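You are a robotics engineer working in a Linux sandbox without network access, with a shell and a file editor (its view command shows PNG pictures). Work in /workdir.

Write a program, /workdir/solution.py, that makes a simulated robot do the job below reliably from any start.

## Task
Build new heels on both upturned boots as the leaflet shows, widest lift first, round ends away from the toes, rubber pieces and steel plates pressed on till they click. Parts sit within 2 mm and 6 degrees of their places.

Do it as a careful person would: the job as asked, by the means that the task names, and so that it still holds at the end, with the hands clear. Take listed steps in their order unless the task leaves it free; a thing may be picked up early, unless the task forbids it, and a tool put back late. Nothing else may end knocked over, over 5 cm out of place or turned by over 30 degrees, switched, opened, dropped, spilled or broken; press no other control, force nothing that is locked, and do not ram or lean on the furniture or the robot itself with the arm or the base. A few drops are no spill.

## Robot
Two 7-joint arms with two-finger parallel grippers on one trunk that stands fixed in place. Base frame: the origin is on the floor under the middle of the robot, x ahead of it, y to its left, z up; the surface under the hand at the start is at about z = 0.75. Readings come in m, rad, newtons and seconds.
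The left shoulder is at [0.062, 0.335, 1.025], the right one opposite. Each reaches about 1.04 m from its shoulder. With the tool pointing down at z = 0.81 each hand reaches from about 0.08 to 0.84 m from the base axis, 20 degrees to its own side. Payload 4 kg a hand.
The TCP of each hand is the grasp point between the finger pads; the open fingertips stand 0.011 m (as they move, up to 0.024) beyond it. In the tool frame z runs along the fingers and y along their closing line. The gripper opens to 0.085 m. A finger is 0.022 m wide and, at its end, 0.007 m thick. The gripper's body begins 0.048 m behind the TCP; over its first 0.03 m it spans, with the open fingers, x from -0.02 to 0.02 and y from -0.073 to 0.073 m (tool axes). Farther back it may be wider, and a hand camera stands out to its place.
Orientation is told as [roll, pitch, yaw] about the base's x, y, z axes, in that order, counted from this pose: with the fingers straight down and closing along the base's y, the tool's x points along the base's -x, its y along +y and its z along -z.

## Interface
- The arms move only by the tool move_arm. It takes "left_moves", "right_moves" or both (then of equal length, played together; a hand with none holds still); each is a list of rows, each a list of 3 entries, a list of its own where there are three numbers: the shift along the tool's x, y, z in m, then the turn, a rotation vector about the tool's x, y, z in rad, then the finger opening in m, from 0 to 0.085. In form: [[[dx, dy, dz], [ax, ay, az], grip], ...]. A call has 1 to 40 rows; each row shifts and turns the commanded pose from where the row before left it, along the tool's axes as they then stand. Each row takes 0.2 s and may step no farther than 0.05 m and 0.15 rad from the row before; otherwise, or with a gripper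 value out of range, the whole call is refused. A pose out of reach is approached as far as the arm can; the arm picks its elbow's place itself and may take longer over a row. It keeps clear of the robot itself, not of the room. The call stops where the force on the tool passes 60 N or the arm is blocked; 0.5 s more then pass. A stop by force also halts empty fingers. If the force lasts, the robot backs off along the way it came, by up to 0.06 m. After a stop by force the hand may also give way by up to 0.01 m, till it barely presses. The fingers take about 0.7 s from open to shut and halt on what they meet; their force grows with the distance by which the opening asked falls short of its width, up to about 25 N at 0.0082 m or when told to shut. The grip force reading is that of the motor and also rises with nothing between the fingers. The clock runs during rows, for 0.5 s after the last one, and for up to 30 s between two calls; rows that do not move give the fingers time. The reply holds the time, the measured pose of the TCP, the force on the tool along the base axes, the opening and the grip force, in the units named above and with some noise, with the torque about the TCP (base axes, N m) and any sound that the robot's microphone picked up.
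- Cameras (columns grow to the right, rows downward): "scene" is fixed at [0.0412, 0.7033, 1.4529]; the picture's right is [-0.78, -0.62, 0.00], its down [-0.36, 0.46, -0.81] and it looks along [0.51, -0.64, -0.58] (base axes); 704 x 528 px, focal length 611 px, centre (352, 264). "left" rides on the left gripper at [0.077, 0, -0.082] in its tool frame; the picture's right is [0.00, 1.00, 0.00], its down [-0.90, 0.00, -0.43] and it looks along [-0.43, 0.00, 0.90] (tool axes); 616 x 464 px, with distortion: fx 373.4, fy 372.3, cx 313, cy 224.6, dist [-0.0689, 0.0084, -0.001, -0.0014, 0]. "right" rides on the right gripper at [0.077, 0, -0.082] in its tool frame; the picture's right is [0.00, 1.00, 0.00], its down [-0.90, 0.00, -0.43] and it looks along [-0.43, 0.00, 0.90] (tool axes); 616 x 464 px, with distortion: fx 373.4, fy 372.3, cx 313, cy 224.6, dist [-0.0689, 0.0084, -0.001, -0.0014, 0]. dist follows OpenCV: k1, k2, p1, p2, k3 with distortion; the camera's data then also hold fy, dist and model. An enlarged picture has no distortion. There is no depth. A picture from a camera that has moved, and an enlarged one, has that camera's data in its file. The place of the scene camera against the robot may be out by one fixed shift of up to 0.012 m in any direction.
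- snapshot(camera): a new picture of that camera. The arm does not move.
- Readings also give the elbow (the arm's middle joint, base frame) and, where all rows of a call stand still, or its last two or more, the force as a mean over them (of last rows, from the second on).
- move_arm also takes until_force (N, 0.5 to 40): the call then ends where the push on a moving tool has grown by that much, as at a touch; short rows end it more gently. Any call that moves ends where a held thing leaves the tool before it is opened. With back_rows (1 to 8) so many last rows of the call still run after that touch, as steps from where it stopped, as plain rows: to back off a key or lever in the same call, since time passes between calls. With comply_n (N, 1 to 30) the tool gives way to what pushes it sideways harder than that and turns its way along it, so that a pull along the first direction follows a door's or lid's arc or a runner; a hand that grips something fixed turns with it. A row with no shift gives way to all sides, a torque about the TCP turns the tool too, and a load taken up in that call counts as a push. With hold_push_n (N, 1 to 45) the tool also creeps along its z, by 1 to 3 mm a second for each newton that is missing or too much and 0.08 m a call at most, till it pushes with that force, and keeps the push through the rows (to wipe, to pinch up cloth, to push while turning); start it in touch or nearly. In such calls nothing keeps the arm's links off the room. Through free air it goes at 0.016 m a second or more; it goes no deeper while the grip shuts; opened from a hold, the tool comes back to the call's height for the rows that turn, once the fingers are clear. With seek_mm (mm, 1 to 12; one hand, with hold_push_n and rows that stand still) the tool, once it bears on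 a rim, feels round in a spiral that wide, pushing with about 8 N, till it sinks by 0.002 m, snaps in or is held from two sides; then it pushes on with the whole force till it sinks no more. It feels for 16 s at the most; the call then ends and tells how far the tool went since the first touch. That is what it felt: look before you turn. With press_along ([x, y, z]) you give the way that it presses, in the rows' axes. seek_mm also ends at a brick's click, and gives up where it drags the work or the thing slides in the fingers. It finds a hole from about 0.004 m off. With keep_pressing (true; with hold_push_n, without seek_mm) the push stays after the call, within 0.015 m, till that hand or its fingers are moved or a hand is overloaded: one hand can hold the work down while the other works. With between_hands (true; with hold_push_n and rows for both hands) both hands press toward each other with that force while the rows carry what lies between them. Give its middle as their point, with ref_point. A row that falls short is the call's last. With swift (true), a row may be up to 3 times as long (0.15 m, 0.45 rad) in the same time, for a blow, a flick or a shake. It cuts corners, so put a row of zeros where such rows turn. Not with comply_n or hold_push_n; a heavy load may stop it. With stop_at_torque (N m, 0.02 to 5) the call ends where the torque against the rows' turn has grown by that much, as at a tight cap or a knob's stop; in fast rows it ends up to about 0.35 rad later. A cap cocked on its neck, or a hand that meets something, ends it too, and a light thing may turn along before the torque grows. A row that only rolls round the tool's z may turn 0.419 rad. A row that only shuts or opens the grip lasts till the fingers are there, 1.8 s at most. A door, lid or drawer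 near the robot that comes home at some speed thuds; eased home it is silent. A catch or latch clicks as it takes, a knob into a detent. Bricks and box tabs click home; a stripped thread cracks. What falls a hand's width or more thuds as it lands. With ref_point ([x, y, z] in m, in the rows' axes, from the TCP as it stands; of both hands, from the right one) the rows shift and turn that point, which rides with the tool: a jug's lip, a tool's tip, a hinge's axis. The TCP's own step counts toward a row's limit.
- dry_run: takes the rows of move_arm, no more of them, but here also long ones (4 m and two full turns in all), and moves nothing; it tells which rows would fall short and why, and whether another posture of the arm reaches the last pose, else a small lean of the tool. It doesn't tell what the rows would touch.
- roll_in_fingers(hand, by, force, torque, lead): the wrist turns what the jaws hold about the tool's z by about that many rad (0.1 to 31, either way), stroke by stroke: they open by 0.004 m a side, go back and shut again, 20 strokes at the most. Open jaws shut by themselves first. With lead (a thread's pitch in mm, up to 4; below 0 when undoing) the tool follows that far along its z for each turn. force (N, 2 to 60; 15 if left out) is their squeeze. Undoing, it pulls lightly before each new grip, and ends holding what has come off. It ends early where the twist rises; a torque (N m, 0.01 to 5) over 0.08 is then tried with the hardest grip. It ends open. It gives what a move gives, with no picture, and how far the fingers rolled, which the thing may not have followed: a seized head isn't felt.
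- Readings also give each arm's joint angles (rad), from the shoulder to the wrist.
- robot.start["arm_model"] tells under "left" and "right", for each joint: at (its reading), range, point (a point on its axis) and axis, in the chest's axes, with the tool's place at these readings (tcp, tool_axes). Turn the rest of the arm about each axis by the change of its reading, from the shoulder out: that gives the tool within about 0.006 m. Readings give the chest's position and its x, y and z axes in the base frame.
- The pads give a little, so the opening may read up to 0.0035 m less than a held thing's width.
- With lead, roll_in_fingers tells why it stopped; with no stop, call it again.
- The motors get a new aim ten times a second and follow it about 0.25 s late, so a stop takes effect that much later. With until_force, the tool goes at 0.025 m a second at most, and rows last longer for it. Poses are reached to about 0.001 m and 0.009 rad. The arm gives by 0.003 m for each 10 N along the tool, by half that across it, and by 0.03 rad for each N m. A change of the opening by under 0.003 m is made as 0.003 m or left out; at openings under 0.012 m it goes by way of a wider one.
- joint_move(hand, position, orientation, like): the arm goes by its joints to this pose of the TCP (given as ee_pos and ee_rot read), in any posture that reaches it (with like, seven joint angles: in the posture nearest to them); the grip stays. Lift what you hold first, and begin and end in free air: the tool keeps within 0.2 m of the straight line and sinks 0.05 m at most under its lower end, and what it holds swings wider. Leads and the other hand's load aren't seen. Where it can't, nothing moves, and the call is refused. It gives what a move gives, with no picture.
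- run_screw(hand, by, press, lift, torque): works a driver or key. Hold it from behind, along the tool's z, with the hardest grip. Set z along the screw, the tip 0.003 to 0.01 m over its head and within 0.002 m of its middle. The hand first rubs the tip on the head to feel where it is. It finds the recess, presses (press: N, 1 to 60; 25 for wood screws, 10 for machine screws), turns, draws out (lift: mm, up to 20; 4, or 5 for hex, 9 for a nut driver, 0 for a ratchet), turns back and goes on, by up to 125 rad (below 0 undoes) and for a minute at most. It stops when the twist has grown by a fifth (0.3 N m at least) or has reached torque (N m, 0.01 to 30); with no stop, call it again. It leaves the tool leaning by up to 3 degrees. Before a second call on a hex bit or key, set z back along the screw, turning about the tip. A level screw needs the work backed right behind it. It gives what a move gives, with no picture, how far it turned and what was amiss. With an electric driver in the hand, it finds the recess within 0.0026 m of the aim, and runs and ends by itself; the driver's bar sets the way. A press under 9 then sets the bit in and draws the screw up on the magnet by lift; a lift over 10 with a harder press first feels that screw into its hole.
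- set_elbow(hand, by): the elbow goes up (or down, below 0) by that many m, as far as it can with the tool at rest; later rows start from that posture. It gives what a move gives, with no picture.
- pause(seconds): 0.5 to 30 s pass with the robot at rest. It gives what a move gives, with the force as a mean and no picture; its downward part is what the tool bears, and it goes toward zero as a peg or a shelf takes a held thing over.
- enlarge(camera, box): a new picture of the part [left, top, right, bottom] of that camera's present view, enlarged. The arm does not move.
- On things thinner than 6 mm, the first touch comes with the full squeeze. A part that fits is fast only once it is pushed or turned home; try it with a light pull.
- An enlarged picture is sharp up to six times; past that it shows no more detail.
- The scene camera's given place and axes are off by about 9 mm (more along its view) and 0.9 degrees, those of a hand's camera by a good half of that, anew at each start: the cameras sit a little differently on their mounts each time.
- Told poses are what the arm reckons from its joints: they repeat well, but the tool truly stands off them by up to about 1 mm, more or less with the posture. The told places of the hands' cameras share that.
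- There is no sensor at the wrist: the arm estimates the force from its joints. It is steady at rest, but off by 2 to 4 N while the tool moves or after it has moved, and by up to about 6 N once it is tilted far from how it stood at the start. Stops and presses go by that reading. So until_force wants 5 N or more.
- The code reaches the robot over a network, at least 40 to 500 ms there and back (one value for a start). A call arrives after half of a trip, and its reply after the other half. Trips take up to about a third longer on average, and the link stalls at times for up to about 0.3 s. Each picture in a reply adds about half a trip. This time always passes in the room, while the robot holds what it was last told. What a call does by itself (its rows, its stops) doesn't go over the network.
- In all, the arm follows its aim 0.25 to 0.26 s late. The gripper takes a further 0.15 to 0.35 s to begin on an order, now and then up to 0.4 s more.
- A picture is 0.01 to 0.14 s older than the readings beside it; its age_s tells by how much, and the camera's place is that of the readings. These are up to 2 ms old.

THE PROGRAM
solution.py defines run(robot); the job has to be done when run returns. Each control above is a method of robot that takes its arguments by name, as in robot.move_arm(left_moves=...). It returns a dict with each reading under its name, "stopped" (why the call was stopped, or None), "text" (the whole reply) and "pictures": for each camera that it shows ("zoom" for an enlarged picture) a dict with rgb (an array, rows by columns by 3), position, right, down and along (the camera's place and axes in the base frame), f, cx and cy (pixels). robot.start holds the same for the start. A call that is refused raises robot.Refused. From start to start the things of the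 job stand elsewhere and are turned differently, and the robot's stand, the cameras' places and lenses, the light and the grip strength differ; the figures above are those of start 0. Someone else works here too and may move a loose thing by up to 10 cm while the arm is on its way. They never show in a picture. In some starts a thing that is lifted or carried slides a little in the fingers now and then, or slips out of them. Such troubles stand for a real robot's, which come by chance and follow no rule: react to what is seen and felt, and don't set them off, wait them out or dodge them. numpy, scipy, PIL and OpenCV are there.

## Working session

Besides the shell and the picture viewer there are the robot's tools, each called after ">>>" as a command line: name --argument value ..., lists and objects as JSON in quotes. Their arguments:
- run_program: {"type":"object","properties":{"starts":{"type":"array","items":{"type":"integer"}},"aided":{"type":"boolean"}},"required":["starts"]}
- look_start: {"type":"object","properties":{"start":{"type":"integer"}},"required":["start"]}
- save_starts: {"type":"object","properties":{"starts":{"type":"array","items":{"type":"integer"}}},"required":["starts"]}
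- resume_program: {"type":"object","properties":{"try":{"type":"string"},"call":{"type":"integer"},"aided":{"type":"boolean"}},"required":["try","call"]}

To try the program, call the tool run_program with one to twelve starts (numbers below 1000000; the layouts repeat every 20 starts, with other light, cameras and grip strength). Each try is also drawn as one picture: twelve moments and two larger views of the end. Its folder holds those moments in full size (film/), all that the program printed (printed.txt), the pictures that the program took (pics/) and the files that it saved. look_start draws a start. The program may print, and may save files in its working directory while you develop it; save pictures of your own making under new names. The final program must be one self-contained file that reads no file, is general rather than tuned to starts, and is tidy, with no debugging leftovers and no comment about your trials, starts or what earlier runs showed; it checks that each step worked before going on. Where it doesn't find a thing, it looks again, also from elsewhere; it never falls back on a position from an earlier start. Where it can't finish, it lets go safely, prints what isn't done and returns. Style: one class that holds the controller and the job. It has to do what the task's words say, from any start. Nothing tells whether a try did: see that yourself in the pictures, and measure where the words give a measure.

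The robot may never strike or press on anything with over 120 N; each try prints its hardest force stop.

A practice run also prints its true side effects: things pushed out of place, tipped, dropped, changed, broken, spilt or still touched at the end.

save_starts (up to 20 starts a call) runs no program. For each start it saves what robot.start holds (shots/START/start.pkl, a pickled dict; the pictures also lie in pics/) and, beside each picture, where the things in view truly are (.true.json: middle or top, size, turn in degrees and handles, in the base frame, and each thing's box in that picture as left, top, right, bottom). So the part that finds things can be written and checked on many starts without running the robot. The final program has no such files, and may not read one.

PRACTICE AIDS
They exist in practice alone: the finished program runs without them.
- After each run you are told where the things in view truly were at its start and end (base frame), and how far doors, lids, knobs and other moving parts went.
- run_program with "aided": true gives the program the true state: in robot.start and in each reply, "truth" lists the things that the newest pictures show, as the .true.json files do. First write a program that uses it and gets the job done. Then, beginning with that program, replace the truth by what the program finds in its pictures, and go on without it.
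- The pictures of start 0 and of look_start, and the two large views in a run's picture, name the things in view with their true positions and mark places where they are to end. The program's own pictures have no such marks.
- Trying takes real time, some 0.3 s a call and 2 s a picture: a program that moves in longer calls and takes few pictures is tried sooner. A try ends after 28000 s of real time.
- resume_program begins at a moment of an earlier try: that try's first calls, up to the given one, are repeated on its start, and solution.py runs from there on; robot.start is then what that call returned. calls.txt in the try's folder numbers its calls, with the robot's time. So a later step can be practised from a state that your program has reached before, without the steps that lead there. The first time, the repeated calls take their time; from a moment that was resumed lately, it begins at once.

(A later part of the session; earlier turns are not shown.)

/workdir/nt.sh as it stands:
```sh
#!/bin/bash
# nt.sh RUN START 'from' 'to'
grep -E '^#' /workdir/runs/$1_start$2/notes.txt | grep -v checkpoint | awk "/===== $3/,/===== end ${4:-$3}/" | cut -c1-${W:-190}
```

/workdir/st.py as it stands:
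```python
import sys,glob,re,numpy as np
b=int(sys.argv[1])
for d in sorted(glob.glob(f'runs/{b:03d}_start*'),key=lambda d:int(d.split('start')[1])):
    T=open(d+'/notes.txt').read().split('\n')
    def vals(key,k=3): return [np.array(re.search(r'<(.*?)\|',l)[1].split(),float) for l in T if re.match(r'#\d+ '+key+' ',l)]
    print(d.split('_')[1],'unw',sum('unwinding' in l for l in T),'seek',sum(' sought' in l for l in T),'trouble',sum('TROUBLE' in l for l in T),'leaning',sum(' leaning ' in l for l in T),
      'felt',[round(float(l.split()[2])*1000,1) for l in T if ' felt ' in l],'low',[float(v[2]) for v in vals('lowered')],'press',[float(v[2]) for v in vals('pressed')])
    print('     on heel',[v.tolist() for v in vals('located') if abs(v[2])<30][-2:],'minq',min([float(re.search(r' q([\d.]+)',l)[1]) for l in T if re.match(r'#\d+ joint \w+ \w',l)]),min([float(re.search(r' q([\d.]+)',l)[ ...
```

```bash
cd /workdir && sed -n 930,1340p core.py
```

```text
        return None, None

    def dislodge(self, hand, piece, points):
        """Gets the piece that covers these points out of a tight or odd place, by dragging and pushing in turn."""
        middle = points.mean(axis=0)
        if middle[2] > BENCH + 0.08 or not self.is_over(BOARD, middle):
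            raise Trouble(f"the {hand} {piece.name} lies where it can't be moved")
        self.dragged = not self.dragged and self.drag(hand, piece, points)
        if not self.dragged:
            self.push(hand, piece, points)

    def drag(self, hand, piece, points):
        """Pinches the piece wherever there is room and drops it on the free mat; tells whether it got hold of it."""
        middle, mat = points.mean(axis=0), self.block_level(hand) - BLOCK_HEIGHT
        options = []
        for yaw, aside in product(np.arange(16) * np.pi / 8, (0, 0.008, -0.008, 0.016, -0.016)):
            axes = frame((*middle[:2], mat), (0, 0, yaw)) @ frame((aside, 0, 0))
            local = apply(np.linalg.inv(axes), points)
            chord = local[abs(local[:, 0]) < 0.011, 1]
            if len(chord) and np.ptp(chord) < OPEN - 0.014:
                for lean, height in product(HAND_LEANS, (0, np.ptp(BASE[:, 2]))):
                    point = apply(axes, (0, (chord.min() + chord.max()) / 2, height))
                    cost = abs(aside) + 2 * height + 0.02 * abs(lean) + 0.1 * np.ptp(chord)
                    options.append((cost, self.fingertips(hand, point, yaw, lean, np.ptp(chord)), np.ptp(chord)))
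        for _, tool, width in sorted(options, key=lambda option: option[0]):
            wide, tight = min(width + 0.025, OPEN), max(width - 0.015, 0)
            if (all(self.clearance(hand, piece, tool, opening) > -0.001 for opening in (wide, width, tight))
                    and self.reaches(hand, tool)):
                break
        else:
            self.note("no drag", middle * 1000)
            return False
        self.grip[hand] = wide
        back = tool @ frame((0, 0, -0.03))
        self.travel(hand, raised(back, 0.02))
        self.move(hand, back, tool, step=0.01, until_force=12)
        self.set_grip(hand, tight)
        holds = self.width(hand) > tight + 0.0015
        self.note("drag", middle * 1000, tool @ TOOL_DOWN, between(tool, self.tool(hand)), width, self.width(hand))
        if holds:
            outward = SIDE[hand] * between(self.seat[hand], back)[1, 3]
            way = [frame(self.beside(hand, FREE_LANE, y, mat + drop) - (*middle[:2], mat)) @ tool
                   for y, drop in ((outward, 0.03), (0.03, 0.03), (0.03, 0.01))]
            self.move(hand, back, *way, step=0.01, until_force=15)
            self.note("dragged", between(way[-1], self.tool(hand)), self.width(hand), self.state["stopped"])
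        self.release(hand)
        return holds

    def push(self, hand, piece, points):
        """Shoves the piece toward the free mat with shut fingers: high up, to topple it, and then along the floor."""
        middle = points.mean(axis=0)
        floor = self.floor(hand, middle)
        outline = np.c_[points[:, :2], np.full(len(points), floor + 0.004)]
        free = self.beside(hand, FREE_LANE, 0, middle[2])
        ways = []
        for angle in np.arange(16) * np.pi / 8:
            way = 0.055 * np.array([np.cos(angle), np.sin(angle), 0])
            extent = ((middle - points) @ way).max() / np.linalg.norm(way)
            room = np.mean([min(self.gap(hand, piece, outline + share * way), 0.01) for share in (0.3, 0.6, 1)])
            if self.is_over(BOARD, middle + way, 0.03):
                start = np.r_[middle[:2], floor] - way / np.linalg.norm(way) * (extent + 0.016)
                ways.append((0.3 * extent + 0.1 * np.linalg.norm(middle + way - free) - 2 * room, angle, start, way))
        self.grip[hand] = 0.0
        for height in (0.6 * piece.size.min(), 0.0015):
            for (_, angle, start, way), lean, quarter in product(sorted(ways), HAND_LEANS, range(4)):
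                tool = self.fingertips(hand, start + (0, 0, height), angle + quarter * np.pi / 2, lean, 0)
                poses = [tool, frame(way) @ tool, raised(tool, 0.05)]
                if all(self.clearance(hand, piece, pose, 0) > 0 for pose in poses) and self.reaches(hand, tool):
                    self.note("push", middle * 1000, way * 1000, tool @ TOOL_DOWN)
                    self.travel(hand, poses[2])
                    self.move(hand, tool, step=0.01, until_force=8)
                    self.note("down", between(tool, self.tool(hand)), self.state["stopped"])
                    self.move(hand, frame(way) @ self.tool(hand), step=0.005, until_force=12)
                    self.note("pushed", between(tool, self.tool(hand)), self.state["stopped"])
                    back = frame(-0.1 * way) @ self.tool(hand)
                    self.move(hand, back, back @ frame((0, 0, -0.04)))
                    break

    def pick(self, hand, piece):
        """Takes the piece that the hand has just located, and tells whether it lay face down."""
        pose = self.place[hand, piece.name]
        target, width = self.grasp(hand, piece, pose)
        if target is None or self.misses > 2 and not self.is_on_block(hand, piece, pose):
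            self.misses = 0
            self.lost.add(hand)
            self.dislodge(hand, piece, apply(pose, piece.points))
            raise Trouble(f"the {hand} {piece.name} had to be brought into the open")
        self.grip[hand] = min(width + 0.02, OPEN)
        self.misses += 1
        if np.linalg.norm(between(target, self.tool(hand))[:2, 3]) > 0.035:
            self.travel(hand, target @ frame((0, 0, -0.06)))
        if self.move(hand, target @ frame((0, 0, -0.03)), target, step=0.01, until_force=15):
            short = -between(target, self.tool(hand))[2, 3]
            if short > 0.003:
                raise Trouble(f"something is in the way of the fingers at the {hand} {piece.name}")
            target = target @ frame((0, 0, -max(short, 0) - 0.002))
        self.settle(hand, target, [(0, 0, self.tip(width))], 0.001)
        view = self.look(hand)
        fits = self.find(view, piece, pose, 0.01, 0.1, strict=-0.1)
        seen = self.laid_on(view, fits[0], pose) if fits else None
        self.note("before grip", *fits, fits and between(pose, seen))
        if seen is None or np.linalg.norm(between(pose, seen)[:3, 3]) > 0.005:
            raise Trouble(f"the {hand} {piece.name} is no longer between the fingers")
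        self.take(hand, piece, seen, width)
        if self.is_on_block(hand, piece, pose):
            self.check_held(hand, self.look(hand))
        return self.is_face_down(view, piece, seen)

    def take(self, hand, piece, pose, width):
        """Shuts the fingers on the piece, which lies between them in this pose, and lifts it."""
        give = 0.004 if piece is PLATE else 0.007
        for opening in (width - give - 0.002, 0):   # in two stages: a finger that rides over the plate jams in its pins
            self.set_grip(hand, opening)
            self.note("gripped", self.width(hand), width, between(self.tool(hand) @ TOOL_DOWN, pose))
            if not -give < self.width(hand) - width < 0.004:
                raise Trouble(f"the fingers did not close well on the {hand} {piece.name}")
        self.held[hand] = piece, between(self.tool(hand), pose)
        self.misses, self.clicked = 0, False
        self.go(hand, raised(self.tool(hand), 0.02) @ frame((0, 0, -0.01)), step=0.02)
        if self.width(hand) < 0.008:
            raise Trouble(f"the {hand} {piece.name} did not come along")

    def check_held(self, hand, view):
        """Measures how the piece now lies in the fingers and tells how far it has slid; it may also have swung."""
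        piece, pose = self.held[hand]
        closing = pose[1, :3]
        fits = self.find_leaning(view, as_held(piece, view.width), view.tool @ pose, 0.012, 0.1,
                                 [swing * closing for swing in (0, 0.15, -0.15, 0.3, -0.3, 0.5, -0.5)],
                                 strict=-0.05, in_hand=True, lean=0.04 + 0.16 * abs(closing[:2]), reach=0.003)
        if not fits or view.width < 0.008:
            raise Trouble(f"the {hand} {piece.name} is not seen in the fingers")
        seen = self.laid_on(view, fits[0], view.tool @ pose) if piece is PLATE else fits[0].pose
        self.held[hand] = piece, between(view.tool, seen)
        self.note("held", hand, fits[0], between(TOOL_DOWN, self.held[hand][1]), self.overhang(hand))
        return np.linalg.norm(apply(seen, piece.middle) - apply(view.tool @ pose, piece.middle))

    def overhang(self, hand):
        """How far the fingertips stand out beyond the underside of the held piece."""
        piece, pose = self.held[hand]
        half, reach = self.width(hand) / 2, self.tip(self.width(hand)) + self.extra[hand]
        corners = [(x, y, reach) for x in (-0.011, 0.011) for y in (-half, half)]
        return -piece.thick - apply(np.linalg.inv(pose), corners)[:, 2].min()

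    def check_hold_fits(self, hand):
        piece, pose = self.held[hand]
        error = pose @ self.hold(hand, piece, piece.overhang)[0]
        if np.linalg.norm(turn_of(error)) > 0.3 or self.overhang(hand) > min(self.entry(hand) - 0.0018, 0.012):
            raise Trouble(f"the {hand} {piece.name} lies badly in the fingers")

    def release(self, hand):
        """Opens the fingers and draws them back."""
        self.set_grip(hand, self.width(hand) + 0.014)
        self.held.pop(hand, None)
        self.move(hand, self.tool(hand) @ frame((0, 0, -0.05)), step=0.025)

    def put_back(self, hand, yaws=(0, 0.8, -0.8, np.pi / 2, -np.pi / 2, np.pi)):
        """Sets the held piece on its block, levelled if the arm can, turned so that it can be taken for fitting."""
        piece, pose = self.held[hand]
        hold, width = self.hold(hand, piece, piece.overhang)

        def merit(place):
            tool = self.carrying(hand, place, 0.004)
            fits = self.clearance(hand, piece, tool, self.width(hand) + 0.014) > -0.001 and self.reaches(hand, tool)
            return fits, self.clearance(hand, piece, place @ hold, width + 0.02) > 0 and self.reaches(hand, place @ hold)

        places = [turned(self.home[hand, piece.name], piece.middle, (0, 0, yaw)) for yaw in yaws
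                  if piece is not PLATE or abs(np.sin(2 * yaw)) < 0.1]      # its pins have to straddle the block
        if not any(merit(place)[0] for place in places):
            self.held[hand] = piece, TOOL_DOWN @ tipped(piece, TOOL_DOWN @ pose, 0)
        place = max(places, key=merit)
        self.travel(hand, self.carrying(hand, place, 0.035))
        self.settle(hand, self.carrying(hand, place, 0.03), [apply(pose, piece.middle)], 0.001)
        self.move(hand, self.carrying(hand, place, -0.01), step=0.003, rest=0, until_force=8)
        self.note("put back", between(place, self.tool(hand) @ self.held[hand][1]), self.tool(hand) @ TOOL_DOWN)
        self.place[hand, piece.name] = place
        self.release(hand)

    def turn_over(self, hand, piece):
        """Takes the held piece anew from the side, tips it past upright and lets it fall onto its other face."""
        self.put_back(hand, (SIDE[hand] * np.pi / 2, -SIDE[hand] * np.pi / 2))
        pose = self.measure(hand, piece, self.place[hand, piece.name])
        if pose is None or not self.is_on_block(hand, piece, pose):
            raise Trouble(f"the {hand} {piece.name} does not lie on its block")
        ways = (2, 3) if piece is PLATE else (0, 1)
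        side, width, _ = max((self.pinch(hand, piece, pose, way, 1.1, 0.005) for way in ways),
                             key=lambda pinch: -SIDE[hand] * pinch[0][1, 2])
        self.grip[hand] = width + 0.02
        self.travel(hand, raised(side, 0.04))
        self.move(hand, side @ frame((0, 0, 0.004)), step=0.01, until_force=15)
        self.take(hand, piece, pose, width)
        spot = self.beside(hand, FREE_LANE - 0.02, 0.04, self.block_level(hand) - BLOCK_HEIGHT)
        tool = frame(spot - side[:3, 3]) @ side @ frame(turn=(0, -1.87, 0))
        rim = np.r_[piece.points, piece.points - (0, 0, piece.thick)]
        tool = raised(tool, spot[2] + 0.002 - apply(tool @ self.held[hand][1], rim)[:, 2].min())
        tool = raised(tool, 0.002 - self.clearance(hand, piece, tool, width))
        lane = frame(self.beside(hand, FREE_LANE - 0.02, 0.15, side[2, 3] + 0.07) - side[:3, 3]) @ side
        self.go(hand, raised(side, 0.07), lane, raised(tool, 0.06), raised(tool, 0.025))
        self.move(hand, tool, step=0.01, until_force=12)
        self.note("tipping", self.tool(hand) @ self.held[hand][1], self.state["stopped"])
        self.release(hand)
        self.place[hand, piece.name] = frame(spot - piece.middle)
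        self.lost.add(hand)

    def free_hand(self, hand):
        """Leaves the hand empty and in free air; what it still holds goes back on its block."""
        while hand in self.held:
            self.call("pause", seconds=1.0)
            piece, pose = self.held[hand]
            if self.width(hand) < 0.008:
                self.place[hand, piece.name] = self.tool(hand) @ pose
                self.lost.add(hand)
                del self.held[hand]
            else:
                self.put_back(hand)
        self.set_grip(hand, max(self.width(hand) + 0.014, 0.04))
        self.rise(hand, 0.04)

    # Building

    def check_heel(self, hand, view):
        """Measures the top of the heel in a view from above and tells whether it was found."""
        below, height = self.top(hand)
        fits = self.find(view, below, raised(self.seat[hand], height), 0.012, 0.1, strict=-0.1,
                         height=0.01 if below is SEAT else 0.001)
        if fits:
            self.note("below", hand, fits[0], between(self.seat[hand], fits[0].pose))
            seen = raised(level(fits[0].pose), -height)
            if below is SEAT:
                self.seat[hand] = seen
            elif below is RUBBER or np.linalg.norm(between(self.seat[hand], seen)[:2, 3]) > 0.002:
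                self.seat[hand] = raised(seen, self.seat[hand][2, 3] - seen[2, 3])
        return bool(fits)

    def carrying(self, hand, place, height):
        """The tool pose that has the held piece this high over a place."""
        return raised(place, height) @ np.linalg.inv(self.held[hand][1])

    def carry(self, hand, piece, target):
        """Brings the held piece low over the board to the free mat behind the boot, and only there up to the heel."""
        start = self.tool(hand)
        if start[2, 3] < self.seat[hand][2, 3] and lean_of(start @ TOOL_DOWN) < 0.1:
            outward = SIDE[hand] * between(self.seat[hand], start)[1, 3]
            way = [frame(self.beside(hand, FREE_LANE, y, start[2, 3]) - start[:3, 3]) @ start
                   for y in (max(outward, 0.072), 0.072)]
            if all(self.clearance(hand, piece, pose, self.width(hand)) > 0.001 for pose in way):
                self.go(hand, *way, rest=0)
        self.travel(hand, target)

    def feel_pins(self, hand):
        """Sets the plate's pins down beside their holes, to feel how high it sits in the fingers."""
        piece, pose = self.held[hand]
        beside = self.carrying(hand, self.goal(hand) @ frame((0.005, 0, 0)), PIN_LENGTH)
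        self.go(hand, raised(beside, 0.005))
        if not self.move(hand, raised(beside, -0.011), step=0.002, rest=0, until_force=10):
            raise Trouble(f"the {hand} {piece.name} meets no heel")
        ray = apply(pose, piece.middle) - self.mount[hand][:3, 3]
        self.note("felt", self.tool(hand)[2, 3] - beside[2, 3], self.state[hand + "_contact_force"])
        self.held[hand] = piece, frame(ray / ray[2] * (self.tool(hand)[2, 3] - beside[2, 3])) @ pose
        self.rise(hand, 0.005)

    def aim(self, hand, piece):
        """Brings the piece, as it now lies in the fingers, just over the pegs or the holes."""
        height = self.entry(hand) + 0.005
        for look in range(4):
            self.go(hand, self.carrying(hand, self.goal(hand), height), step=0.02)
            slid = self.check_held(hand, self.look(hand))
            self.check_hold_fits(hand)
            if piece is not PLATE or (look and slid < 0.0008):
                break
            self.feel_pins(hand)
        holes = [(x, y, -piece.thick) for x, y, _ in (PIN_HOLES if piece is PLATE else PEG_HOLES)]
        self.settle(hand, self.carrying(hand, self.goal(hand), height), apply(self.held[hand][1], holes), 0.0005)
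        self.note("aimed", between(self.goal(hand), self.tool(hand) @ self.held[hand][1]))

    def has_entered(self, hand, piece):
        """Whether the lowered piece has sunk onto the pegs or into the holes."""
        height = self.tool(hand)[2, 3] - self.carrying(hand, self.goal(hand), 0)[2, 3]
        if self.width(hand) < 0.008:
            raise Trouble(f"the {hand} {piece.name} slipped out of the fingers")
        if height < -0.004:
            raise Trouble(f"the {hand} {piece.name} meets no heel")
        return self.clicked or height < (self.entry(hand) + max(self.overhang(hand), 0.0015)) / 2

    def put_on(self, hand, piece):
        """Lowers the held piece onto the pegs, or with its pins into their holes, and lets go of it there."""
        self.check_hold_fits(hand)
        behind = (-0.035, -0.015 * SIDE[hand], 0) if piece is PLATE else (-0.05, 0, 0)
        for _ in range(3):
            self.carry(hand, piece, self.carrying(hand, self.goal(hand) @ frame(behind), self.entry(hand) + 0.03))
            view = self.look(hand)
            self.check_held(hand, view)
            if self.check_heel(hand, view):
                break
            self.find_boots(hand)
        else:
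            raise Trouble(f"the {hand} heel is not seen")
        self.go(hand, self.carrying(hand, self.goal(hand), self.entry(hand) + 0.02), rest=0)
        for _ in range(3):
            self.aim(hand, piece)
            self.move(hand, self.carrying(hand, self.goal(hand), -0.007), step=0.002, rest=0, until_force=10)
            self.note("lowered", between(self.goal(hand), self.tool(hand) @ self.held[hand][1]), self.state[hand + "_contact_force"], self.clicked)
            if not self.has_entered(hand, piece):
                self.send(hand, [np.eye(4)] * 3, hold_push_n=30 if piece.name in SNAP_FITS else 12, seek_mm=4)
                self.note("sought", between(self.goal(hand), self.tool(hand) @ self.held[hand][1]), self.state["stopped"], self.clicked)
            if self.has_entered(hand, piece):
                self.place[hand, piece.name] = self.goal(hand)
                self.release(hand)
                return
            self.rise(hand, 0.005)
        raise Trouble(f"the {hand} {piece.name} does not go on")

    def press(self, hand, piece, force):
        """Pushes the piece down with the fingertips, which straddle the pegs; tells how high over its place it lies."""
        width = 0.0 if piece is PLATE else 0.02
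        self.grip[hand] = width
        tool = self.hold(hand, piece, 0)[0]
        tool[2, 3] = self.tip(width) + self.extra[hand]
        target = self.goal(hand) @ tool
        self.travel(hand, raised(target, self.entry(hand) + 0.015))
        self.set_grip(hand, width)
        self.go(hand, raised(target, self.entry(hand) + 0.003))
        self.move(hand, raised(target, -0.02), step=0.003, rest=0, until_force=force)
        self.call("pause", seconds=0.5)
        self.note("pressed", between(target, self.tool(hand)), self.state[hand + "_contact_force"], self.width(hand), self.clicked)
        gap = self.tool(hand)[2, 3] - target[2, 3]
        self.rise(hand, self.entry(hand) + 0.015)
        return gap

    def secure(self, hand, piece):
        """Presses the piece on; tells whether it then lies on the layer below and, if a snap fit, has clicked."""
        snaps = piece.name in SNAP_FITS
        for force in (32, 40, 45) if snaps else (20, 32):
            gap = self.press(hand, piece, force)
            if abs(gap) < 0.003 and (self.clicked or not snaps):
                self.extra[hand] += gap / 2
                return True
        return False

    def add_layer(self, hand, piece):
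        """Fits one piece; after each mishap it finds the piece anew and goes on from how it lies."""
        self.misses, self.clicked, self.unreached = 0, False, []
        troubled = jammed = False
        for attempt in range(20):
            try:
                if troubled:
                    self.free_hand(hand)
                    troubled = False
                pose = self.locate(hand, piece)
                if pose is None:
                    print(f"The {hand} {piece.name} is nowhere to be seen.")
                    break
                if not jammed and (self.clicked or self.is_on_heel(hand, pose)):
                    if self.secure(hand, piece):
                        self.done[hand] += 1
                        return
                    jammed = True
                    continue
                jammed = False
                face_down = self.pick(hand, piece)
                if piece.name in SNAP_FITS and not self.is_on_block(hand, piece, pose):
                    self.put_back(hand)
                elif face_down and attempt:
                    self.turn_over(hand, piece)
                else:
                    self.put_on(hand, piece)
            except (Trouble, self.robot.Refused) as trouble:
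                print(f"Trying again: {trouble}.")
                self.note("TROUBLE", trouble)
                troubled = True
        self.free_hand(hand)

    def build(self):
        for count, piece in enumerate(LAYERS):
            for hand in SIDE:
                if self.done[hand] == count:
                    self.add_layer(hand, piece)
                    self.park(hand)
        if min(self.done.values()) < len(LAYERS):
            raise Trouble("a piece could not be fitted")

    def run(self):
        try:
            self.survey()
            for hand in SIDE:
                self.park(hand)
            for hand in SIDE:
                self.calibrate(hand)
                self.park(hand)
            self.find_boots("left")
            self.build()
            print("Both heels are built.")
        except (Trouble, self.robot.Refused) as trouble:
            print(f"Stopped: {trouble}.")
            self.give_up()

    def give_up(self):
        """Lets go safely and tells what is not done."""
        for hand in SIDE:
            for step in (self.free_hand, self.park):
                try:
                    step(hand)
                except (Trouble, self.robot.Refused) as trouble:
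                    print(f"While clearing the hands: {trouble}.")
            if self.done[hand] < len(LAYERS):
                print(f"Not done on the {hand} boot:", ", ".join(piece.name for piece in LAYERS[self.done[hand]:]))


def run(robot):
    Cobbler(robot).run()
```

```bash
cd /workdir && cp core.py core_v8.py && W=200 ./nt.sh 021 5307 'right steel' | head -40; W=200 ./nt.sh 021 5317 'left steel' | head -40;  W=200 ./nt.sh 021 5317 'right steel' | head -40
```

```text
#495 ===== right steel plate
#495 grasp -0.0020 <497.6 -220.6 792.3 | 0.0 0.0 89.2>
#499 measured right steel plate q0.91 s1.00 c0.95 <509.6 -220.0 778.0 | -0.0 -0.0 -1.3>
#499 located <95.3 -165.9 -180.4 | 0.0 0.0 0.0>
#499 grasp -0.0020 <494.8 -218.0 792.3 | 0.0 0.0 88.7>
#502 before grip steel plate q0.81 s1.00 c0.77 <509.3 -218.1 774.4 | 0.0 -0.0 -0.2> <-0.4 0.1 0.0 | 0.0 0.0 1.1>
#503 gripped 0.0184 0.0187 <-0.5 -13.6 -18.5 | 0.0 0.4 -88.9>
#504 gripped 0.0184 0.0187 <-0.5 -13.6 -18.5 | 0.0 0.4 -88.9>
#507 held right steel plate q0.93 s1.00 c0.82 <507.1 -215.4 800.7 | 0.3 0.3 -1.6> <0.5 -12.4 -18.5 | -0.0 0.4 -90.3> 0.0004
#507 pins [0.56 0.85]
#511 held right steel plate q0.93 s1.00 c0.86 <383.0 -35.9 991.1 | -0.2 0.0 -2.2> <-0.1 -12.2 -18.5 | -0.0 0.4 -91.2> 0.0004
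#511 below right rubber piece q0.80 s0.99 c0.98 <414.2 -48.5 951.5 | -0.0 -0.1 -0.2> <-4.0 1.8 26.5 | -0.0 -0.1 1.1>
#515 held right steel plate q0.93 s1.00 c0.82 <413.8 -51.1 968.9 | -1.9 -0.6 -0.4> <0.0 -12.0 -18.5 | -0.0 0.4 -91.3> 0.0004
#517 felt 0.0001 [-0.10 0.60 1.30]
#521 held right steel plate q0.93 s1.00 c0.86 <414.3 -50.4 967.5 | -1.7 -0.4 -0.2> <0.1 -12.0 -18.6 | -0.0 0.4 -91.3> 0.0003
#521 aimed <0.3 0.1 9.6 | 0.0 0.0 0.0>
#522 lowered <0.5 0.5 4.9 | 0.2 -0.2 0.1> [-0.10 -0.60 1.50] False
#523 sought <-0.4 0.9 0.8 | 0.7 -0.2 -0.2> stopped in row 3 (right hand): it sank and bears again, or is held from two sides; the commanded pose is now the measured one False
#525 grasp -0.0020 <399.2 -48.4 974.2 | 0.0 0.0 89.8>
#528 measured right steel plate q0.96 s1.00 c0.98 <414.1 -49.8 959.8 | -0.0 -0.0 -0.2>
#531 joint right
#531 leaning right
#534 search right steel plate q0.98 s1.00 c0.98 <417.2 -49.0 958.1 | -0.7 0.0 -0.2> steel plate q0.93 s0.83 c0.95 <419.5 74.1 957.6 | -1.6 -1.4 -0.6>
#534 grasp -0.0020 <402.2 -49.0 977.3 | 0.0 0.0 89.8>
#537 measured right steel plate q0.96 s1.00 c0.97 <414.3 -49.8 959.9 | -0.0 -0.0 -0.2>
#540 joint right steel plate q0.74 s1.00 c0.97 <411.8 -49.0 968.5 | -0.9 -27.5 -0.0> steel plate q0.71 s1.00 c0.97 <414.3 -48.9 958.2 | 0.0 -0.0 -0.3>
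#540 leaning right
#540 located <-2.4 -0.5 13.5 | -0.9 -27.5 0.2>
#540 grasp -0.0020 <408.4 -49.1 982.5 | 0.0 0.0 179.6>
#544 before grip steel plate q0.70 s1.00 c0.75 <395.3 -49.9 955.0 | -0.8 -27.5 -0.4> <-10.3 -1.6 0.0 | -0.0 0.0 -0.3>
#544 TROUBLE the right steel plate is no longer between the fingers
#546 grasp -0.0020 <408.4 -49.1 982.5 | 0.0 0.0 179.6>
#549 measured right steel plate q0.91 s1.00 c0.96 <419.0 -49.3 959.8 | -0.0 0.0 -0.3>
#552 joint right steel plate q0.84 s1.00 c0.96 <417.8 -50.5 957.1 | 0.0 0.0 -0.4> steel plate q0.84 s1.00 c0.96 <417.8 -50.5 957.1 | 0.0 0.0 -0.4>
#552 leaning right steel plate q0.86 s1.00 c0.96 <417.8 -50.7 956.8 | 2.3 1.8 -0.9>
#552 located <3.7 -2.0 2.1 | 0.0 0.0 -0.2>
#557 pressed <-0.2 0.3 -0.4 | 0.1 -0.2 0.1> [-1.00 1.50 1.60] 0.0000 True
#558 ===== end right steel plate 5
#540 ===== left steel plate
#540 grasp -0.0020 <498.5 249.4 791.5 | 0.0 0.0 -88.8>
#544 measured left steel plate q1.00 s1.00 c0.94 <511.4 251.0 773.4 | -0.0 -0.0 1.2>
#544 located <95.1 169.3 -180.3 | 0.0 0.0 0.3>
#544 grasp -0.0020 <496.5 249.7 791.5 | 0.0 0.0 -88.8>
#547 before grip steel plate q0.98 s1.00 c0.84 <510.9 250.7 772.3 | -0.0 0.0 1.6> <-0.5 0.1 0.0 | 0.0 0.0 0.4>
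#548 gripped 0.0184 0.0187 <0.1 14.4 -20.0 | 0.4 -0.1 90.5>
#549 gripped 0.0184 0.0187 <0.1 14.4 -20.0 | 0.4 -0.1 90.5>
#552 held left steel plate q0.83 s1.00 c0.76 <510.7 250.2 802.6 | -1.3 0.0 2.4> <0.4 14.0 -20.0 | 0.4 -0.1 91.3> 0.0009
#552 pins [4.91 1.18]
#556 held left steel plate q0.97 s1.00 c0.95 <384.5 66.5 988.8 | -0.6 0.5 1.1> <0.3 14.1 -20.0 | 0.4 -0.1 91.3> 0.0009
#556 below left rubber piece q0.89 s1.00 c1.00 <417.1 80.7 948.8 | 0.0 -0.1 0.8> <-1.8 1.4 26.8 | 0.0 -0.1 -0.1>
#560 held left steel plate q1.00 s1.00 c0.93 <417.9 82.1 964.8 | -0.5 -0.1 0.5> <0.4 14.0 -20.0 | 0.4 -0.1 91.2> 0.0009
#562 felt -0.0003 [2.00 1.00 1.40]
#566 held left steel plate q0.97 s1.00 c0.96 <416.9 82.5 964.5 | 1.4 -0.1 0.8> <0.3 13.9 -19.7 | 0.4 -0.1 91.5> 0.0013
#566 aimed <-0.2 -0.3 9.9 | 0.4 0.1 0.0>
#567 lowered <-0.8 -0.7 1.5 | -0.1 -0.1 -0.2> [0.10 -3.10 0.90] False
#569 grasp -0.0020 <411.5 80.6 970.7 | 0.0 0.0 -179.2>
#572 measured left steel plate q1.00 s1.00 c0.92 <417.7 79.4 951.6 | 0.0 -0.0 1.1>
#575 joint left steel plate q0.95 s1.00 c0.92 <419.3 80.1 954.5 | 0.0 -0.0 1.0> steel plate q0.95 s1.00 c0.92 <419.3 80.1 954.5 | 0.0 -0.0 1.0>
#575 located <2.2 -0.6 2.5 | 0.0 -0.0 0.3>
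#580 pressed <-0.2 0.5 -0.3 | 0.1 -0.1 0.0> [0.50 -0.30 2.70] 0.0000 True
#581 ===== end left steel plate 5
#582 ===== right steel plate
#582 grasp -0.0020 <497.1 -217.2 792.0 | 0.0 0.0 90.3>
#586 measured right steel plate q0.98 s1.00 c0.93 <511.2 -218.7 775.4 | 0.0 -0.0 -0.1>
#586 located <94.2 -170.6 -180.6 | 0.0 0.0 0.0>
#586 grasp -0.0020 <496.3 -217.8 792.0 | 0.0 0.0 89.9>
#589 before grip steel plate q0.94 s1.00 c0.78 <511.2 -218.4 774.4 | 0.0 0.0 -0.1> <-0.0 0.2 0.0 | 0.0 0.0 -0.0>
#590 gripped 0.0184 0.0187 <0.4 -15.2 -18.9 | 0.3 -0.1 -89.9>
#591 gripped 0.0184 0.0187 <0.4 -15.1 -18.9 | 0.3 -0.1 -89.9>
#594 held right steel plate q0.87 s1.00 c0.66 <510.6 -217.3 802.3 | 2.2 0.1 -1.6> <0.3 -14.8 -18.9 | 0.3 -0.1 -91.4> 0.0007
#594 pins [0.81 2.67]
#595 DROPPED at row 4 7 <-104.7 -105.8 -102.1 | 179.7 -0.1 -90.0>
#596 TROUBLE dropped
#602    TRUTH right steel plate ([-109.0, 164.0, 4.0], -90, 32)
#602 search right [311.91 -210.87 765.00] steel plate q1.00 s1.00 c0.89 <323.2 -211.9 755.3 | 4.6 27.8 1.9>
#602 no grasp 0
#605 search right [311.65 -210.91 765.00] steel plate q0.96 s1.00 c0.91 <323.4 -211.3 762.9 | -0.2 -18.3 -0.1> steel plate q1.00 s1.00 c0.91 <323.4 -211.2 766.3 | -1.3 -20.2 0.2>
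#606 grasp 0.0030 <321.3 -211.3 782.2 | -0.0 28.6 -0.2>
#610 measured right steel plate q0.72 s1.00 c0.89 <323.4 -212.0 755.6 | 0.0 -0.0 0.1>
#611 unwinding right [2.61 -0.85 1.53 1.48 0.41 1.91 2.04] [0.41 0.30 0.00 1.60 0.00 1.20 2.71]
#612 unwound right [-0.09 0.42 -0.54 1.44 -0.01 1.79 2.69] None
#616 joint right steel plate q0.92 s1.00 c0.89 <322.9 -211.2 761.3 | 1.2 32.1 0.3> steel plate q0.92 s1.00 c0.89 <322.9 -211.2 761.3 | 1.2 32.1 0.3>
#616 located <-94.2 -164.3 -192.7 | 1.2 32.1 0.4>
#616 no grasp 0
#620 drag [312.46 -211.22 767.90] <310.4 -211.2 783.1 | 0.0 0.0 90.0> <-0.5 0.6 -0.2 | 0.1 0.1 0.3> 0.0157 0.0040
#621 dragged <0.7 0.6 0.1 | -0.3 0.0 -0.1> 0.0040 None
#623 TROUBLE the right steel plate had to be brought into the open
#628    TRUTH right steel plate ([-127.0, 184.0, 247.0], 0, 89)
#628 search right
#631    TRUTH right steel plate ([-141.0, 220.0, 247.0], 0, 89)
#631 search right [280.35 -297.78 765.00] steel plate q0.77 s0.66 c0.92 <272.6 -293.2 766.2 | -1.9 -19.8 96.9>
#632 grasp -0.0000 <273.1 -296.5 780.8 | 0.0 -14.3 -83.8>
#636    TRUTH right steel plate ([-112.0, 232.0, 73.0], 96, 89)
#636 measured right
#637 unwinding right [2.29 -0.68 0.93 1.98 0.58 1.84 0.22] [0.25 0.30 0.00 1.60 0.00 1.20 1.09]
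#638 unwound right [0.41 -0.16 -0.10 1.96 0.21 1.45 1.14] None
#642    TRUTH right steel plate ([-106.0, 276.0, 84.0], 96, 90)
#642 joint right
#642 leaning right
#645    TRUTH right steel plate ([-159.0, 286.0, 251.0], 0, 89)
#645 search right
```

```bash
cd /workdir && grep -n "def measure" -A42 final_v1.py; grep -n "def is_on_heel" -A12 final_v1.py; python3 st.py 021 | tail -30
```

```text
656:    def measure(self, hand, piece, guess):
657-        """Looks at a lying piece from close by, from two places if it is off its block; gives its pose or None."""
658-        target, width = self.grasp(hand, piece, guess)
659-        self.grip[hand] = min(width + 0.02, OPEN)
660-        hover = target @ frame((0, 0, -0.06))
661-        self.travel(hand, hover)
662-        views = [self.look(hand)]
663-        fits = self.find(views[0], piece, level(guess), 0.03, 0.35, strict=-0.1)
664-        if fits and fits[0].quality > 0.8 and self.is_on_block(hand, piece, fits[0].pose):
665-            return self.laid_on(views[0], fits[0], self.home[hand, piece.name])
666-        asides = [hover @ frame(shift) for shift in [(-0.045, 0, 0), (0, 0.05, 0), (0, -0.05, 0), (-0.07, 0, -0.2)]]
667-        self.travel(hand, max(asides, key=lambda pose: min(self.clearance(hand, piece, pose, self.grip[hand]), 0.005)))
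668-        views.append(self.look(hand))
669-        starts = [guess] + [fit.pose for fit in fits]
670-        fits = self.sound([self.fit(views, piece, level(pose), reach=0.003) for pose in starts], -0.05)
671-        quality = fits[0].quality if fits else 0
672-        if quality < 0.85:
673-            leans = [size * np.array([np.cos(angle), np.sin(angle), 0])
674-                     for size, angle in product((0.25, 0.55), np.arange(8) * np.pi / 4)]
675-            freedom = {"lean": 0.15, "reach": 0.003}
676-            rough = self.find_leaning(views[0], piece, level(guess), 0.03, 0.35, leans, strict=-0.1, **freedom)
677-            leaning = self.sound([self.fit(views, piece, fit.pose, **freedom) for fit in rough[:4]], -0.05)
678-            if leaning and leaning[0].quality > quality + 0.08:
679-                fits = leaning
680-        return fits[0].pose if fits else None
681-
682-    def is_on_block(self, hand, piece, pose):
683-        offset = between(self.home[hand, piece.name], pose)[:3, 3]
684-        return np.linalg.norm(offset[:2]) < 0.012 and abs(offset[2]) < 0.006 and lean_of(pose) < 0.08
685-
686-    def search(self, hand, piece, near):
687-        """Looks for a lost piece from above, ever farther from this point, and yields where it may be."""
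688-        other = next(side for side in SIDE if side != hand)
689-        index = [layer.name for layer in LAYERS].index(piece.name)
690-        twin = self.seat[other] if self.done[other] > index else self.place[other, piece.name]
691-        grid = [apply(self.seat[hand], (x, SIDE[hand] * y, 0))
692-                for x, y in product((-0.2, -0.05, 0.12), (-0.03, 0.12, 0.28))]
693-        for x, y, _ in [near] + sorted(grid, key=lambda point: np.linalg.norm((point - near)[:2])):
694-            try:
695-                self.travel(hand, self.viewpoint(hand, (x, y, MAT_LEVEL), 0.36, np.pi, 0.35))
696-            except Trouble:
697-                continue
698-            view = self.look(hand)
644:    def is_on_heel(self, hand, pose):
645-        """Whether the next layer, in this pose, seems to have its holes on the pegs or its pins in the holes."""
646-        piece = LAYERS[self.done[hand]]
647-        error = between(self.goal(hand) @ frame(piece.middle), pose @ frame(piece.middle))
648-        slack = 0.002 if piece is PLATE else 0.0
649-        return (np.linalg.norm(error[:2, 3]) < 0.003 + slack and abs(yaw_of(error)) < 0.1 and lean_of(error) < 0.25
650-                and -0.004 < error[2, 3] < self.entry(hand) - 0.001 + slack)
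651-
652-    def entry(self, hand):
653-        """How high over its place the next layer is when its holes meet the pegs or its pins the holes."""
654-        return PIN_LENGTH if LAYERS[self.done[hand]] is PLATE else PEG_HEIGHT - self.top(hand)[1]
655-
656-    def measure(self, hand, piece, guess):
start5300 unw 1 seek 0 trouble 3 leaning 2 felt [0.0, -0.6] low [6.2, 4.3, 7.2, -0.2, 6.7, 5.4, 2.3, 1.7, 1.3, 1.9] press [0.7, 0.8, 0.4, 0.3, 0.1, 0.4, -0.7, -0.6, -0.2, -0.1]
     on heel [[2.1, -0.0, 2.3], [-0.3, 1.2, 2.2]] minq 0.77 0.83 0.71 0.92
start5302 unw 4 seek 1 trouble 3 leaning 4 felt [-0.7, -0.3] low [5.5, 5.4, 6.7, 3.9, 5.6, 4.2, 1.8, 2.6, 1.1, 4.8] press [0.8, 1.0, 0.1, 0.4, 0.1, 0.1, -0.4, -0.4, -0.0, 0.2]
     on heel [[1.2, 0.3, 1.7], [0.8, 0.9, 2.2]] minq 0.79 0.73 0.64 0.79
start5303 unw 0 seek 1 trouble 3 leaning 6 felt [0.1, 0.0] low [1.3, 23.3, 3.9, 7.6, 4.3, 3.9, 2.1, 1.6, 1.6, 1.7] press [-0.2, 0.9, 0.2, 0.4, -0.3, 0.4, 0.0, -0.4, -0.4, -0.2, -0.2]
     on heel [[-0.2, -1.7, 2.2], [-1.4, 1.9, 2.3]] minq 0.72 0.85 0.74 0.83
start5307 unw 2 seek 4 trouble 5 leaning 9 felt [-1.2, 0.1] low [3.5, 23.4, 6.9, 17.5, 7.2, 3.5, 1.5, 5.3, 1.6, 4.9] press [1.4, 1.9, 0.7, 1.2, 0.2, 0.6, -0.3, -0.5, -0.1, -0.4]
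     on heel [[-2.4, -0.5, 13.5], [3.7, -2.0, 2.1]] minq 0.56 0.69 0.74 0.7
start5309 unw 3 seek 2 trouble 6 leaning 7 felt [-0.7, -0.1] low [4.3, 5.9, 5.9, 3.0, 4.3, 13.1, 1.9, 6.1, 1.8, 1.4] press [0.9, 0.9, 0.7, 0.6, 0.1, 0.1, -0.4, -0.2, -0.1, 0.0]
     on heel [[1.2, -0.7, 2.6], [2.2, -1.3, 0.9]] minq 0.68 0.69 0.64 0.92
start5311 unw 0 seek 0 trouble 4 leaning 2 felt [-0.5, -1.3] low [5.8, 4.9, 6.3, 6.0, 6.7, 5.9, 2.3, 2.1, 1.3, 2.0] press [0.4, 1.8, 0.1, 1.0, -0.1, 0.3, -0.5, -0.2, 0.0, -0.2]
     on heel [[2.5, 0.7, 1.6], [1.6, -0.3, 1.6]] minq 0.62 0.89 0.82 0.89
start5315 unw 1 seek 1 trouble 2 leaning 3 felt [0.6, -0.1] low [5.8, 6.2, 5.8, 6.1, 4.4, 5.1, 1.7, 1.9, 1.4, 5.2] press [-1.0, 0.5, -0.6, 0.3, -0.4, -0.0, -0.3, -0.2, -0.2, -0.1]
     on heel [[0.9, -0.7, 2.3], [1.5, -0.2, 3.1]] minq 0.77 0.85 0.71 0.98
start5317 unw 15 seek 0 trouble 10 leaning 14 felt [-0.3] low [3.0, 5.4, 6.9, 5.0, 6.7, 3.6, 2.1, 2.0, 1.5] press [-0.3, 1.2, -0.1, 0.3, 0.0, 0.4, -0.6, -0.4, -0.3]
     on heel [[-0.2, 0.4, 1.9], [2.2, -0.6, 2.5]] minq 0.6 0.83 0.72 0.75
```

```bash
cd /workdir && ls runs | grep -E '^0(19|20|21)' | head -40; for d in runs/019* runs/020* runs/021*; do [ -f $d/notes.txt ] && awk -v d=$(basename $d) '/lowered/{on=1;m=0} on&&/measured/{m++; l=$0} on&&/joint/{j=$0} on&&/located/{ if (l ~ /steel/) print d, m, substr(l,1,50), "|", substr(j,1,44), "|", $0; on=0}' $d/notes.txt; done | cut -c1-200
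```

```text
019_start5001
019_start5002
019_start5003
019_start5104
019_start5105
019_start5108
019_start5109
019_start5110
020_start5001
020_start5002
020_start5109
020_start5110
020_start5211
020_start5214
020_start5215
020_start5216
020_start5217
020_start5218
020_start5219
020_start5220
021_start5300
021_start5302
021_start5303
021_start5307
021_start5309
021_start5311
021_start5315
021_start5317
019_start5001 1 #767 measured right steel plate q1.00 s1.00 c0.87  | #770 joint right steel plate q0.98 s1.00 c0. | #770 located <1.3 0.4 2.7 | 0.0 0.0 0.5>
019_start5002 2 #1539 measured left steel plate q0.94 s1.00 c0.89  | #1542 joint left steel plate q0.99 s1.00 c0. | #1542 located <-1.0 -1.9 1.3 | 0.0 0.0 -0.4>
019_start5003 1 #649 measured left steel plate q0.91 s1.00 c0.93 < | #652 joint left steel plate q1.00 s1.00 c0.9 | #652 located <1.7 0.1 1.1 | -0.0 0.0 -0.3>
019_start5003 1 #791 measured right steel plate q0.92 s1.00 c0.88  | #794 joint right steel plate q1.00 s1.00 c0. | #794 located <0.7 0.6 1.9 | 0.0 0.0 -0.3>
019_start5104 1 #717 measured left steel plate q1.00 s1.00 c0.94 < | #720 joint left steel plate q1.00 s1.00 c0.9 | #720 located <1.4 -0.6 3.3 | 0.0 -0.0 0.3>
019_start5104 1 #807 measured right steel plate q1.00 s1.00 c0.95  | #810 joint right steel plate q0.90 s1.00 c0. | #810 located <1.9 -1.2 2.2 | 0.0 0.0 -0.3>
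019_start5105 1 #615 measured left steel plate q0.91 s1.00 c0.94 < | #618 joint left steel plate q0.99 s1.00 c0.9 | #618 located <1.1 -0.9 2.2 | -0.0 0.0 0.1>
019_start5105 1 #721 measured right steel plate q0.89 s1.00 c0.93  | #724 joint right steel plate q0.98 s1.00 c0. | #724 located <-0.6 1.0 1.6 | -0.0 0.0 0.0>
019_start5108 1 #742 measured left steel plate q1.00 s1.00 c0.89 < | #745 joint left steel plate q0.93 s1.00 c0.8 | #745 located <1.3 0.4 2.8 | -0.0 0.0 -0.1>
019_start5108 1 #832 measured right steel plate q0.98 s1.00 c0.88  | #835 joint right steel plate q0.99 s1.00 c0. | #835 located <1.0 -0.2 1.6 | 0.0 0.0 -0.4>
019_start5109 1 #931 measured right steel plate q1.00 s1.00 c0.85  | #934 joint right steel plate q1.00 s1.00 c0. | #934 located <1.2 0.7 1.4 | 0.0 0.0 0.3>
019_start5110 1 #890 measured left steel plate q0.98 s1.00 c0.89 < | #893 joint left steel plate q1.00 s1.00 c0.8 | #893 located <0.9 -1.2 2.0 | 0.0 0.0 0.1>
020_start5001 1 #665 measured left steel plate q0.98 s1.00 c0.94 < | #668 joint left steel plate q0.97 s1.00 c0.9 | #668 located <1.6 -0.4 1.5 | -0.0 0.0 -0.2>
020_start5001 1 #795 measured right steel plate q0.98 s1.00 c0.83  | #798 joint right steel plate q0.99 s1.00 c0. | #798 located <1.3 0.3 1.4 | 0.0 0.0 -0.1>
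020_start5002 1 #838 measured left steel plate q1.00 s1.00 c0.88 < | #841 joint left steel plate q1.00 s1.00 c0.8 | #841 located <0.6 -0.5 1.2 | 0.0 0.0 0.3>
020_start5002 1 #1099 measured right steel plate q1.00 s1.00 c0.96 | #1102 joint right steel plate q1.00 s1.00 c0 | #1102 located <0.2 0.7 2.2 | -0.0 0.0 -0.7>
020_start5109 1 #598 measured left steel plate q1.00 s1.00 c0.78 < | #601 joint left steel plate q1.00 s1.00 c0.7 | #601 located <-0.1 -0.3 2.7 | 0.0 -0.0 0.3>
020_start5110 1 #664 measured left steel plate q1.00 s1.00 c0.89 < | #667 joint left steel plate q1.00 s1.00 c0.8 | #667 located <0.4 -1.4 2.0 | 0.0 0.0 -0.3>
020_start5110 2 #807 measured right steel plate q0.96 s1.00 c0.93  | #810 joint right steel plate q0.98 s1.00 c0. | #810 located <1.8 -0.5 2.8 | 0.0 0.0 0.1>
020_start5214 1 #679 measured left steel plate q0.96 s1.00 c0.80 < | #682 joint left steel plate q0.99 s1.00 c0.8 | #682 located <0.7 0.4 0.7 | 0.0 0.0 0.2>
020_start5214 1 #835 measured right steel plate q0.94 s1.00 c0.91  | #838 joint right steel plate q0.99 s1.00 c0. | #838 located <1.1 -0.0 2.3 | 0.0 0.0 0.1>
020_start5215 1 #660 measured right steel plate q1.00 s1.00 c0.91  | #663 joint right steel plate q0.98 s1.00 c0. | #663 located <1.5 0.1 1.3 | 0.0 -0.0 0.1>
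020_start5216 1 #487 measured right steel plate q1.00 s1.00 c0.83  | #490 joint right steel plate q1.00 s1.00 c0. | #490 located <1.4 -0.1 3.7 | -0.0 -0.0 -0.0>
020_start5217 1 #728 measured left steel plate q1.00 s1.00 c0.92 < | #731 joint left steel plate q0.99 s1.00 c0.9 | #731 located <0.6 -1.5 2.5 | -0.0 0.0 0.1>
020_start5217 1 #884 measured right steel plate q1.00 s1.00 c0.97  | #887 joint right steel plate q1.00 s1.00 c0. | #887 located <0.6 1.1 2.2 | 0.0 -0.0 0.3>
020_start5218 1 #533 measured right steel plate q0.98 s1.00 c0.94  | #536 joint right steel plate q0.99 s1.00 c0. | #536 located <1.2 0.5 2.6 | 0.0 0.0 -0.7>
020_start5219 1 #619 measured left steel plate q0.92 s1.00 c0.91 < | #622 joint left steel plate q0.98 s1.00 c0.9 | #622 located <0.2 -0.4 2.2 | 0.0 0.0 0.3>
020_start5219 1 #722 measured right steel plate q0.92 s1.00 c0.98  | #725 joint right steel plate q0.92 s1.00 c0. | #725 located <1.1 0.3 4.7 | 0.0 -0.0 -0.0>
020_start5220 1 #670 measured left steel plate q0.92 s1.00 c0.90 < | #673 joint left steel plate q0.99 s1.00 c0.9 | #673 located <0.8 -0.4 1.9 | 0.0 0.0 -0.2>
020_start5220 1 #832 measured right steel plate q0.92 s1.00 c0.96  | #835 joint right steel plate q1.00 s1.00 c0. | #835 located <1.7 -0.7 2.7 | 0.0 0.0 -0.4>
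021_start5300 1 #449 measured left steel plate q0.91 s1.00 c0.89 < | #452 joint left steel plate q0.99 s1.00 c0.8 | #452 located <2.1 -0.0 2.3 | 0.0 0.0 -0.4>
021_start5300 1 #492 measured right steel plate q0.89 s1.00 c0.98  | #495 joint right steel plate q0.99 s1.00 c0. | #495 located <-0.3 1.2 2.2 | -0.0 0.0 -0.4>
021_start5302 1 #485 measured left steel plate q0.92 s1.00 c0.91 < | #488 joint left steel plate q1.00 s1.00 c0.9 | #488 located <1.2 0.3 1.7 | 0.0 0.0 -0.1>
021_start5302 2 #532 measured right steel plate q0.87 s1.00 c0.94  | #535 joint right steel plate q0.98 s1.00 c0. | #535 located <0.8 0.9 2.2 | 0.0 0.0 -0.5>
021_start5303 1 #437 measured left steel plate q0.85 s1.00 c0.99 < | #440 joint left steel plate q0.99 s1.00 c0.9 | #440 located <-0.2 -1.7 2.2 | -0.0 0.0 -0.5>
021_start5303 1 #479 measured right steel plate q0.91 s1.00 c0.96  | #482 joint right steel plate q0.94 s1.00 c0. | #482 located <-1.4 1.9 2.3 | 0.0 0.0 0.0>
021_start5307 1 #485 measured left steel plate q0.92 s1.00 c0.89 < | #488 joint left steel plate q0.95 s1.00 c0.8 | #488 located <2.1 0.7 1.8 | -0.0 0.0 0.8>
021_start5307 3 #537 measured right steel plate q0.96 s1.00 c0.97  | #540 joint right steel plate q0.74 s1.00 c0. | #540 located <-2.4 -0.5 13.5 | -0.9 -27.5 0.2>
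021_start5309 1 #471 measured left steel plate q1.00 s1.00 c0.92 < | #474 joint left steel plate q1.00 s1.00 c0.9 | #474 located <1.2 -0.7 2.6 | 0.0 -0.0 -0.4>
021_start5309 1 #552 measured right steel plate q0.96 s1.00 c0.88  | #555 joint right steel plate q0.84 s1.00 c0. | #555 located <2.2 -1.3 0.9 | 2.9 0.3 -1.2>
021_start5311 1 #476 measured left steel plate q1.00 s1.00 c0.85 < | #479 joint left steel plate q0.95 s1.00 c0.8 | #479 located <2.5 0.7 1.6 | -0.0 -0.0 0.2>
021_start5311 1 #518 measured right steel plate q0.98 s1.00 c0.90  | #521 joint right steel plate q1.00 s1.00 c0. | #521 located <1.6 -0.3 1.6 | 0.0 0.0 -0.1>
021_start5315 1 #413 measured left steel plate q0.89 s1.00 c0.96 < | #416 joint left steel plate q0.94 s1.00 c0.9 | #416 located <0.9 -0.7 2.3 | -0.0 0.0 -0.1>
021_start5315 2 #457 measured right steel plate q1.00 s1.00 c0.94  | #460 joint right steel plate q0.99 s1.00 c0. | #460 located <1.5 -0.2 3.1 | 0.0 -0.0 0.1>
021_start5317 1 #572 measured left steel plate q1.00 s1.00 c0.92 < | #575 joint left steel plate q0.95 s1.00 c0.9 | #575 located <2.2 -0.6 2.5 | 0.0 -0.0 0.3>
```

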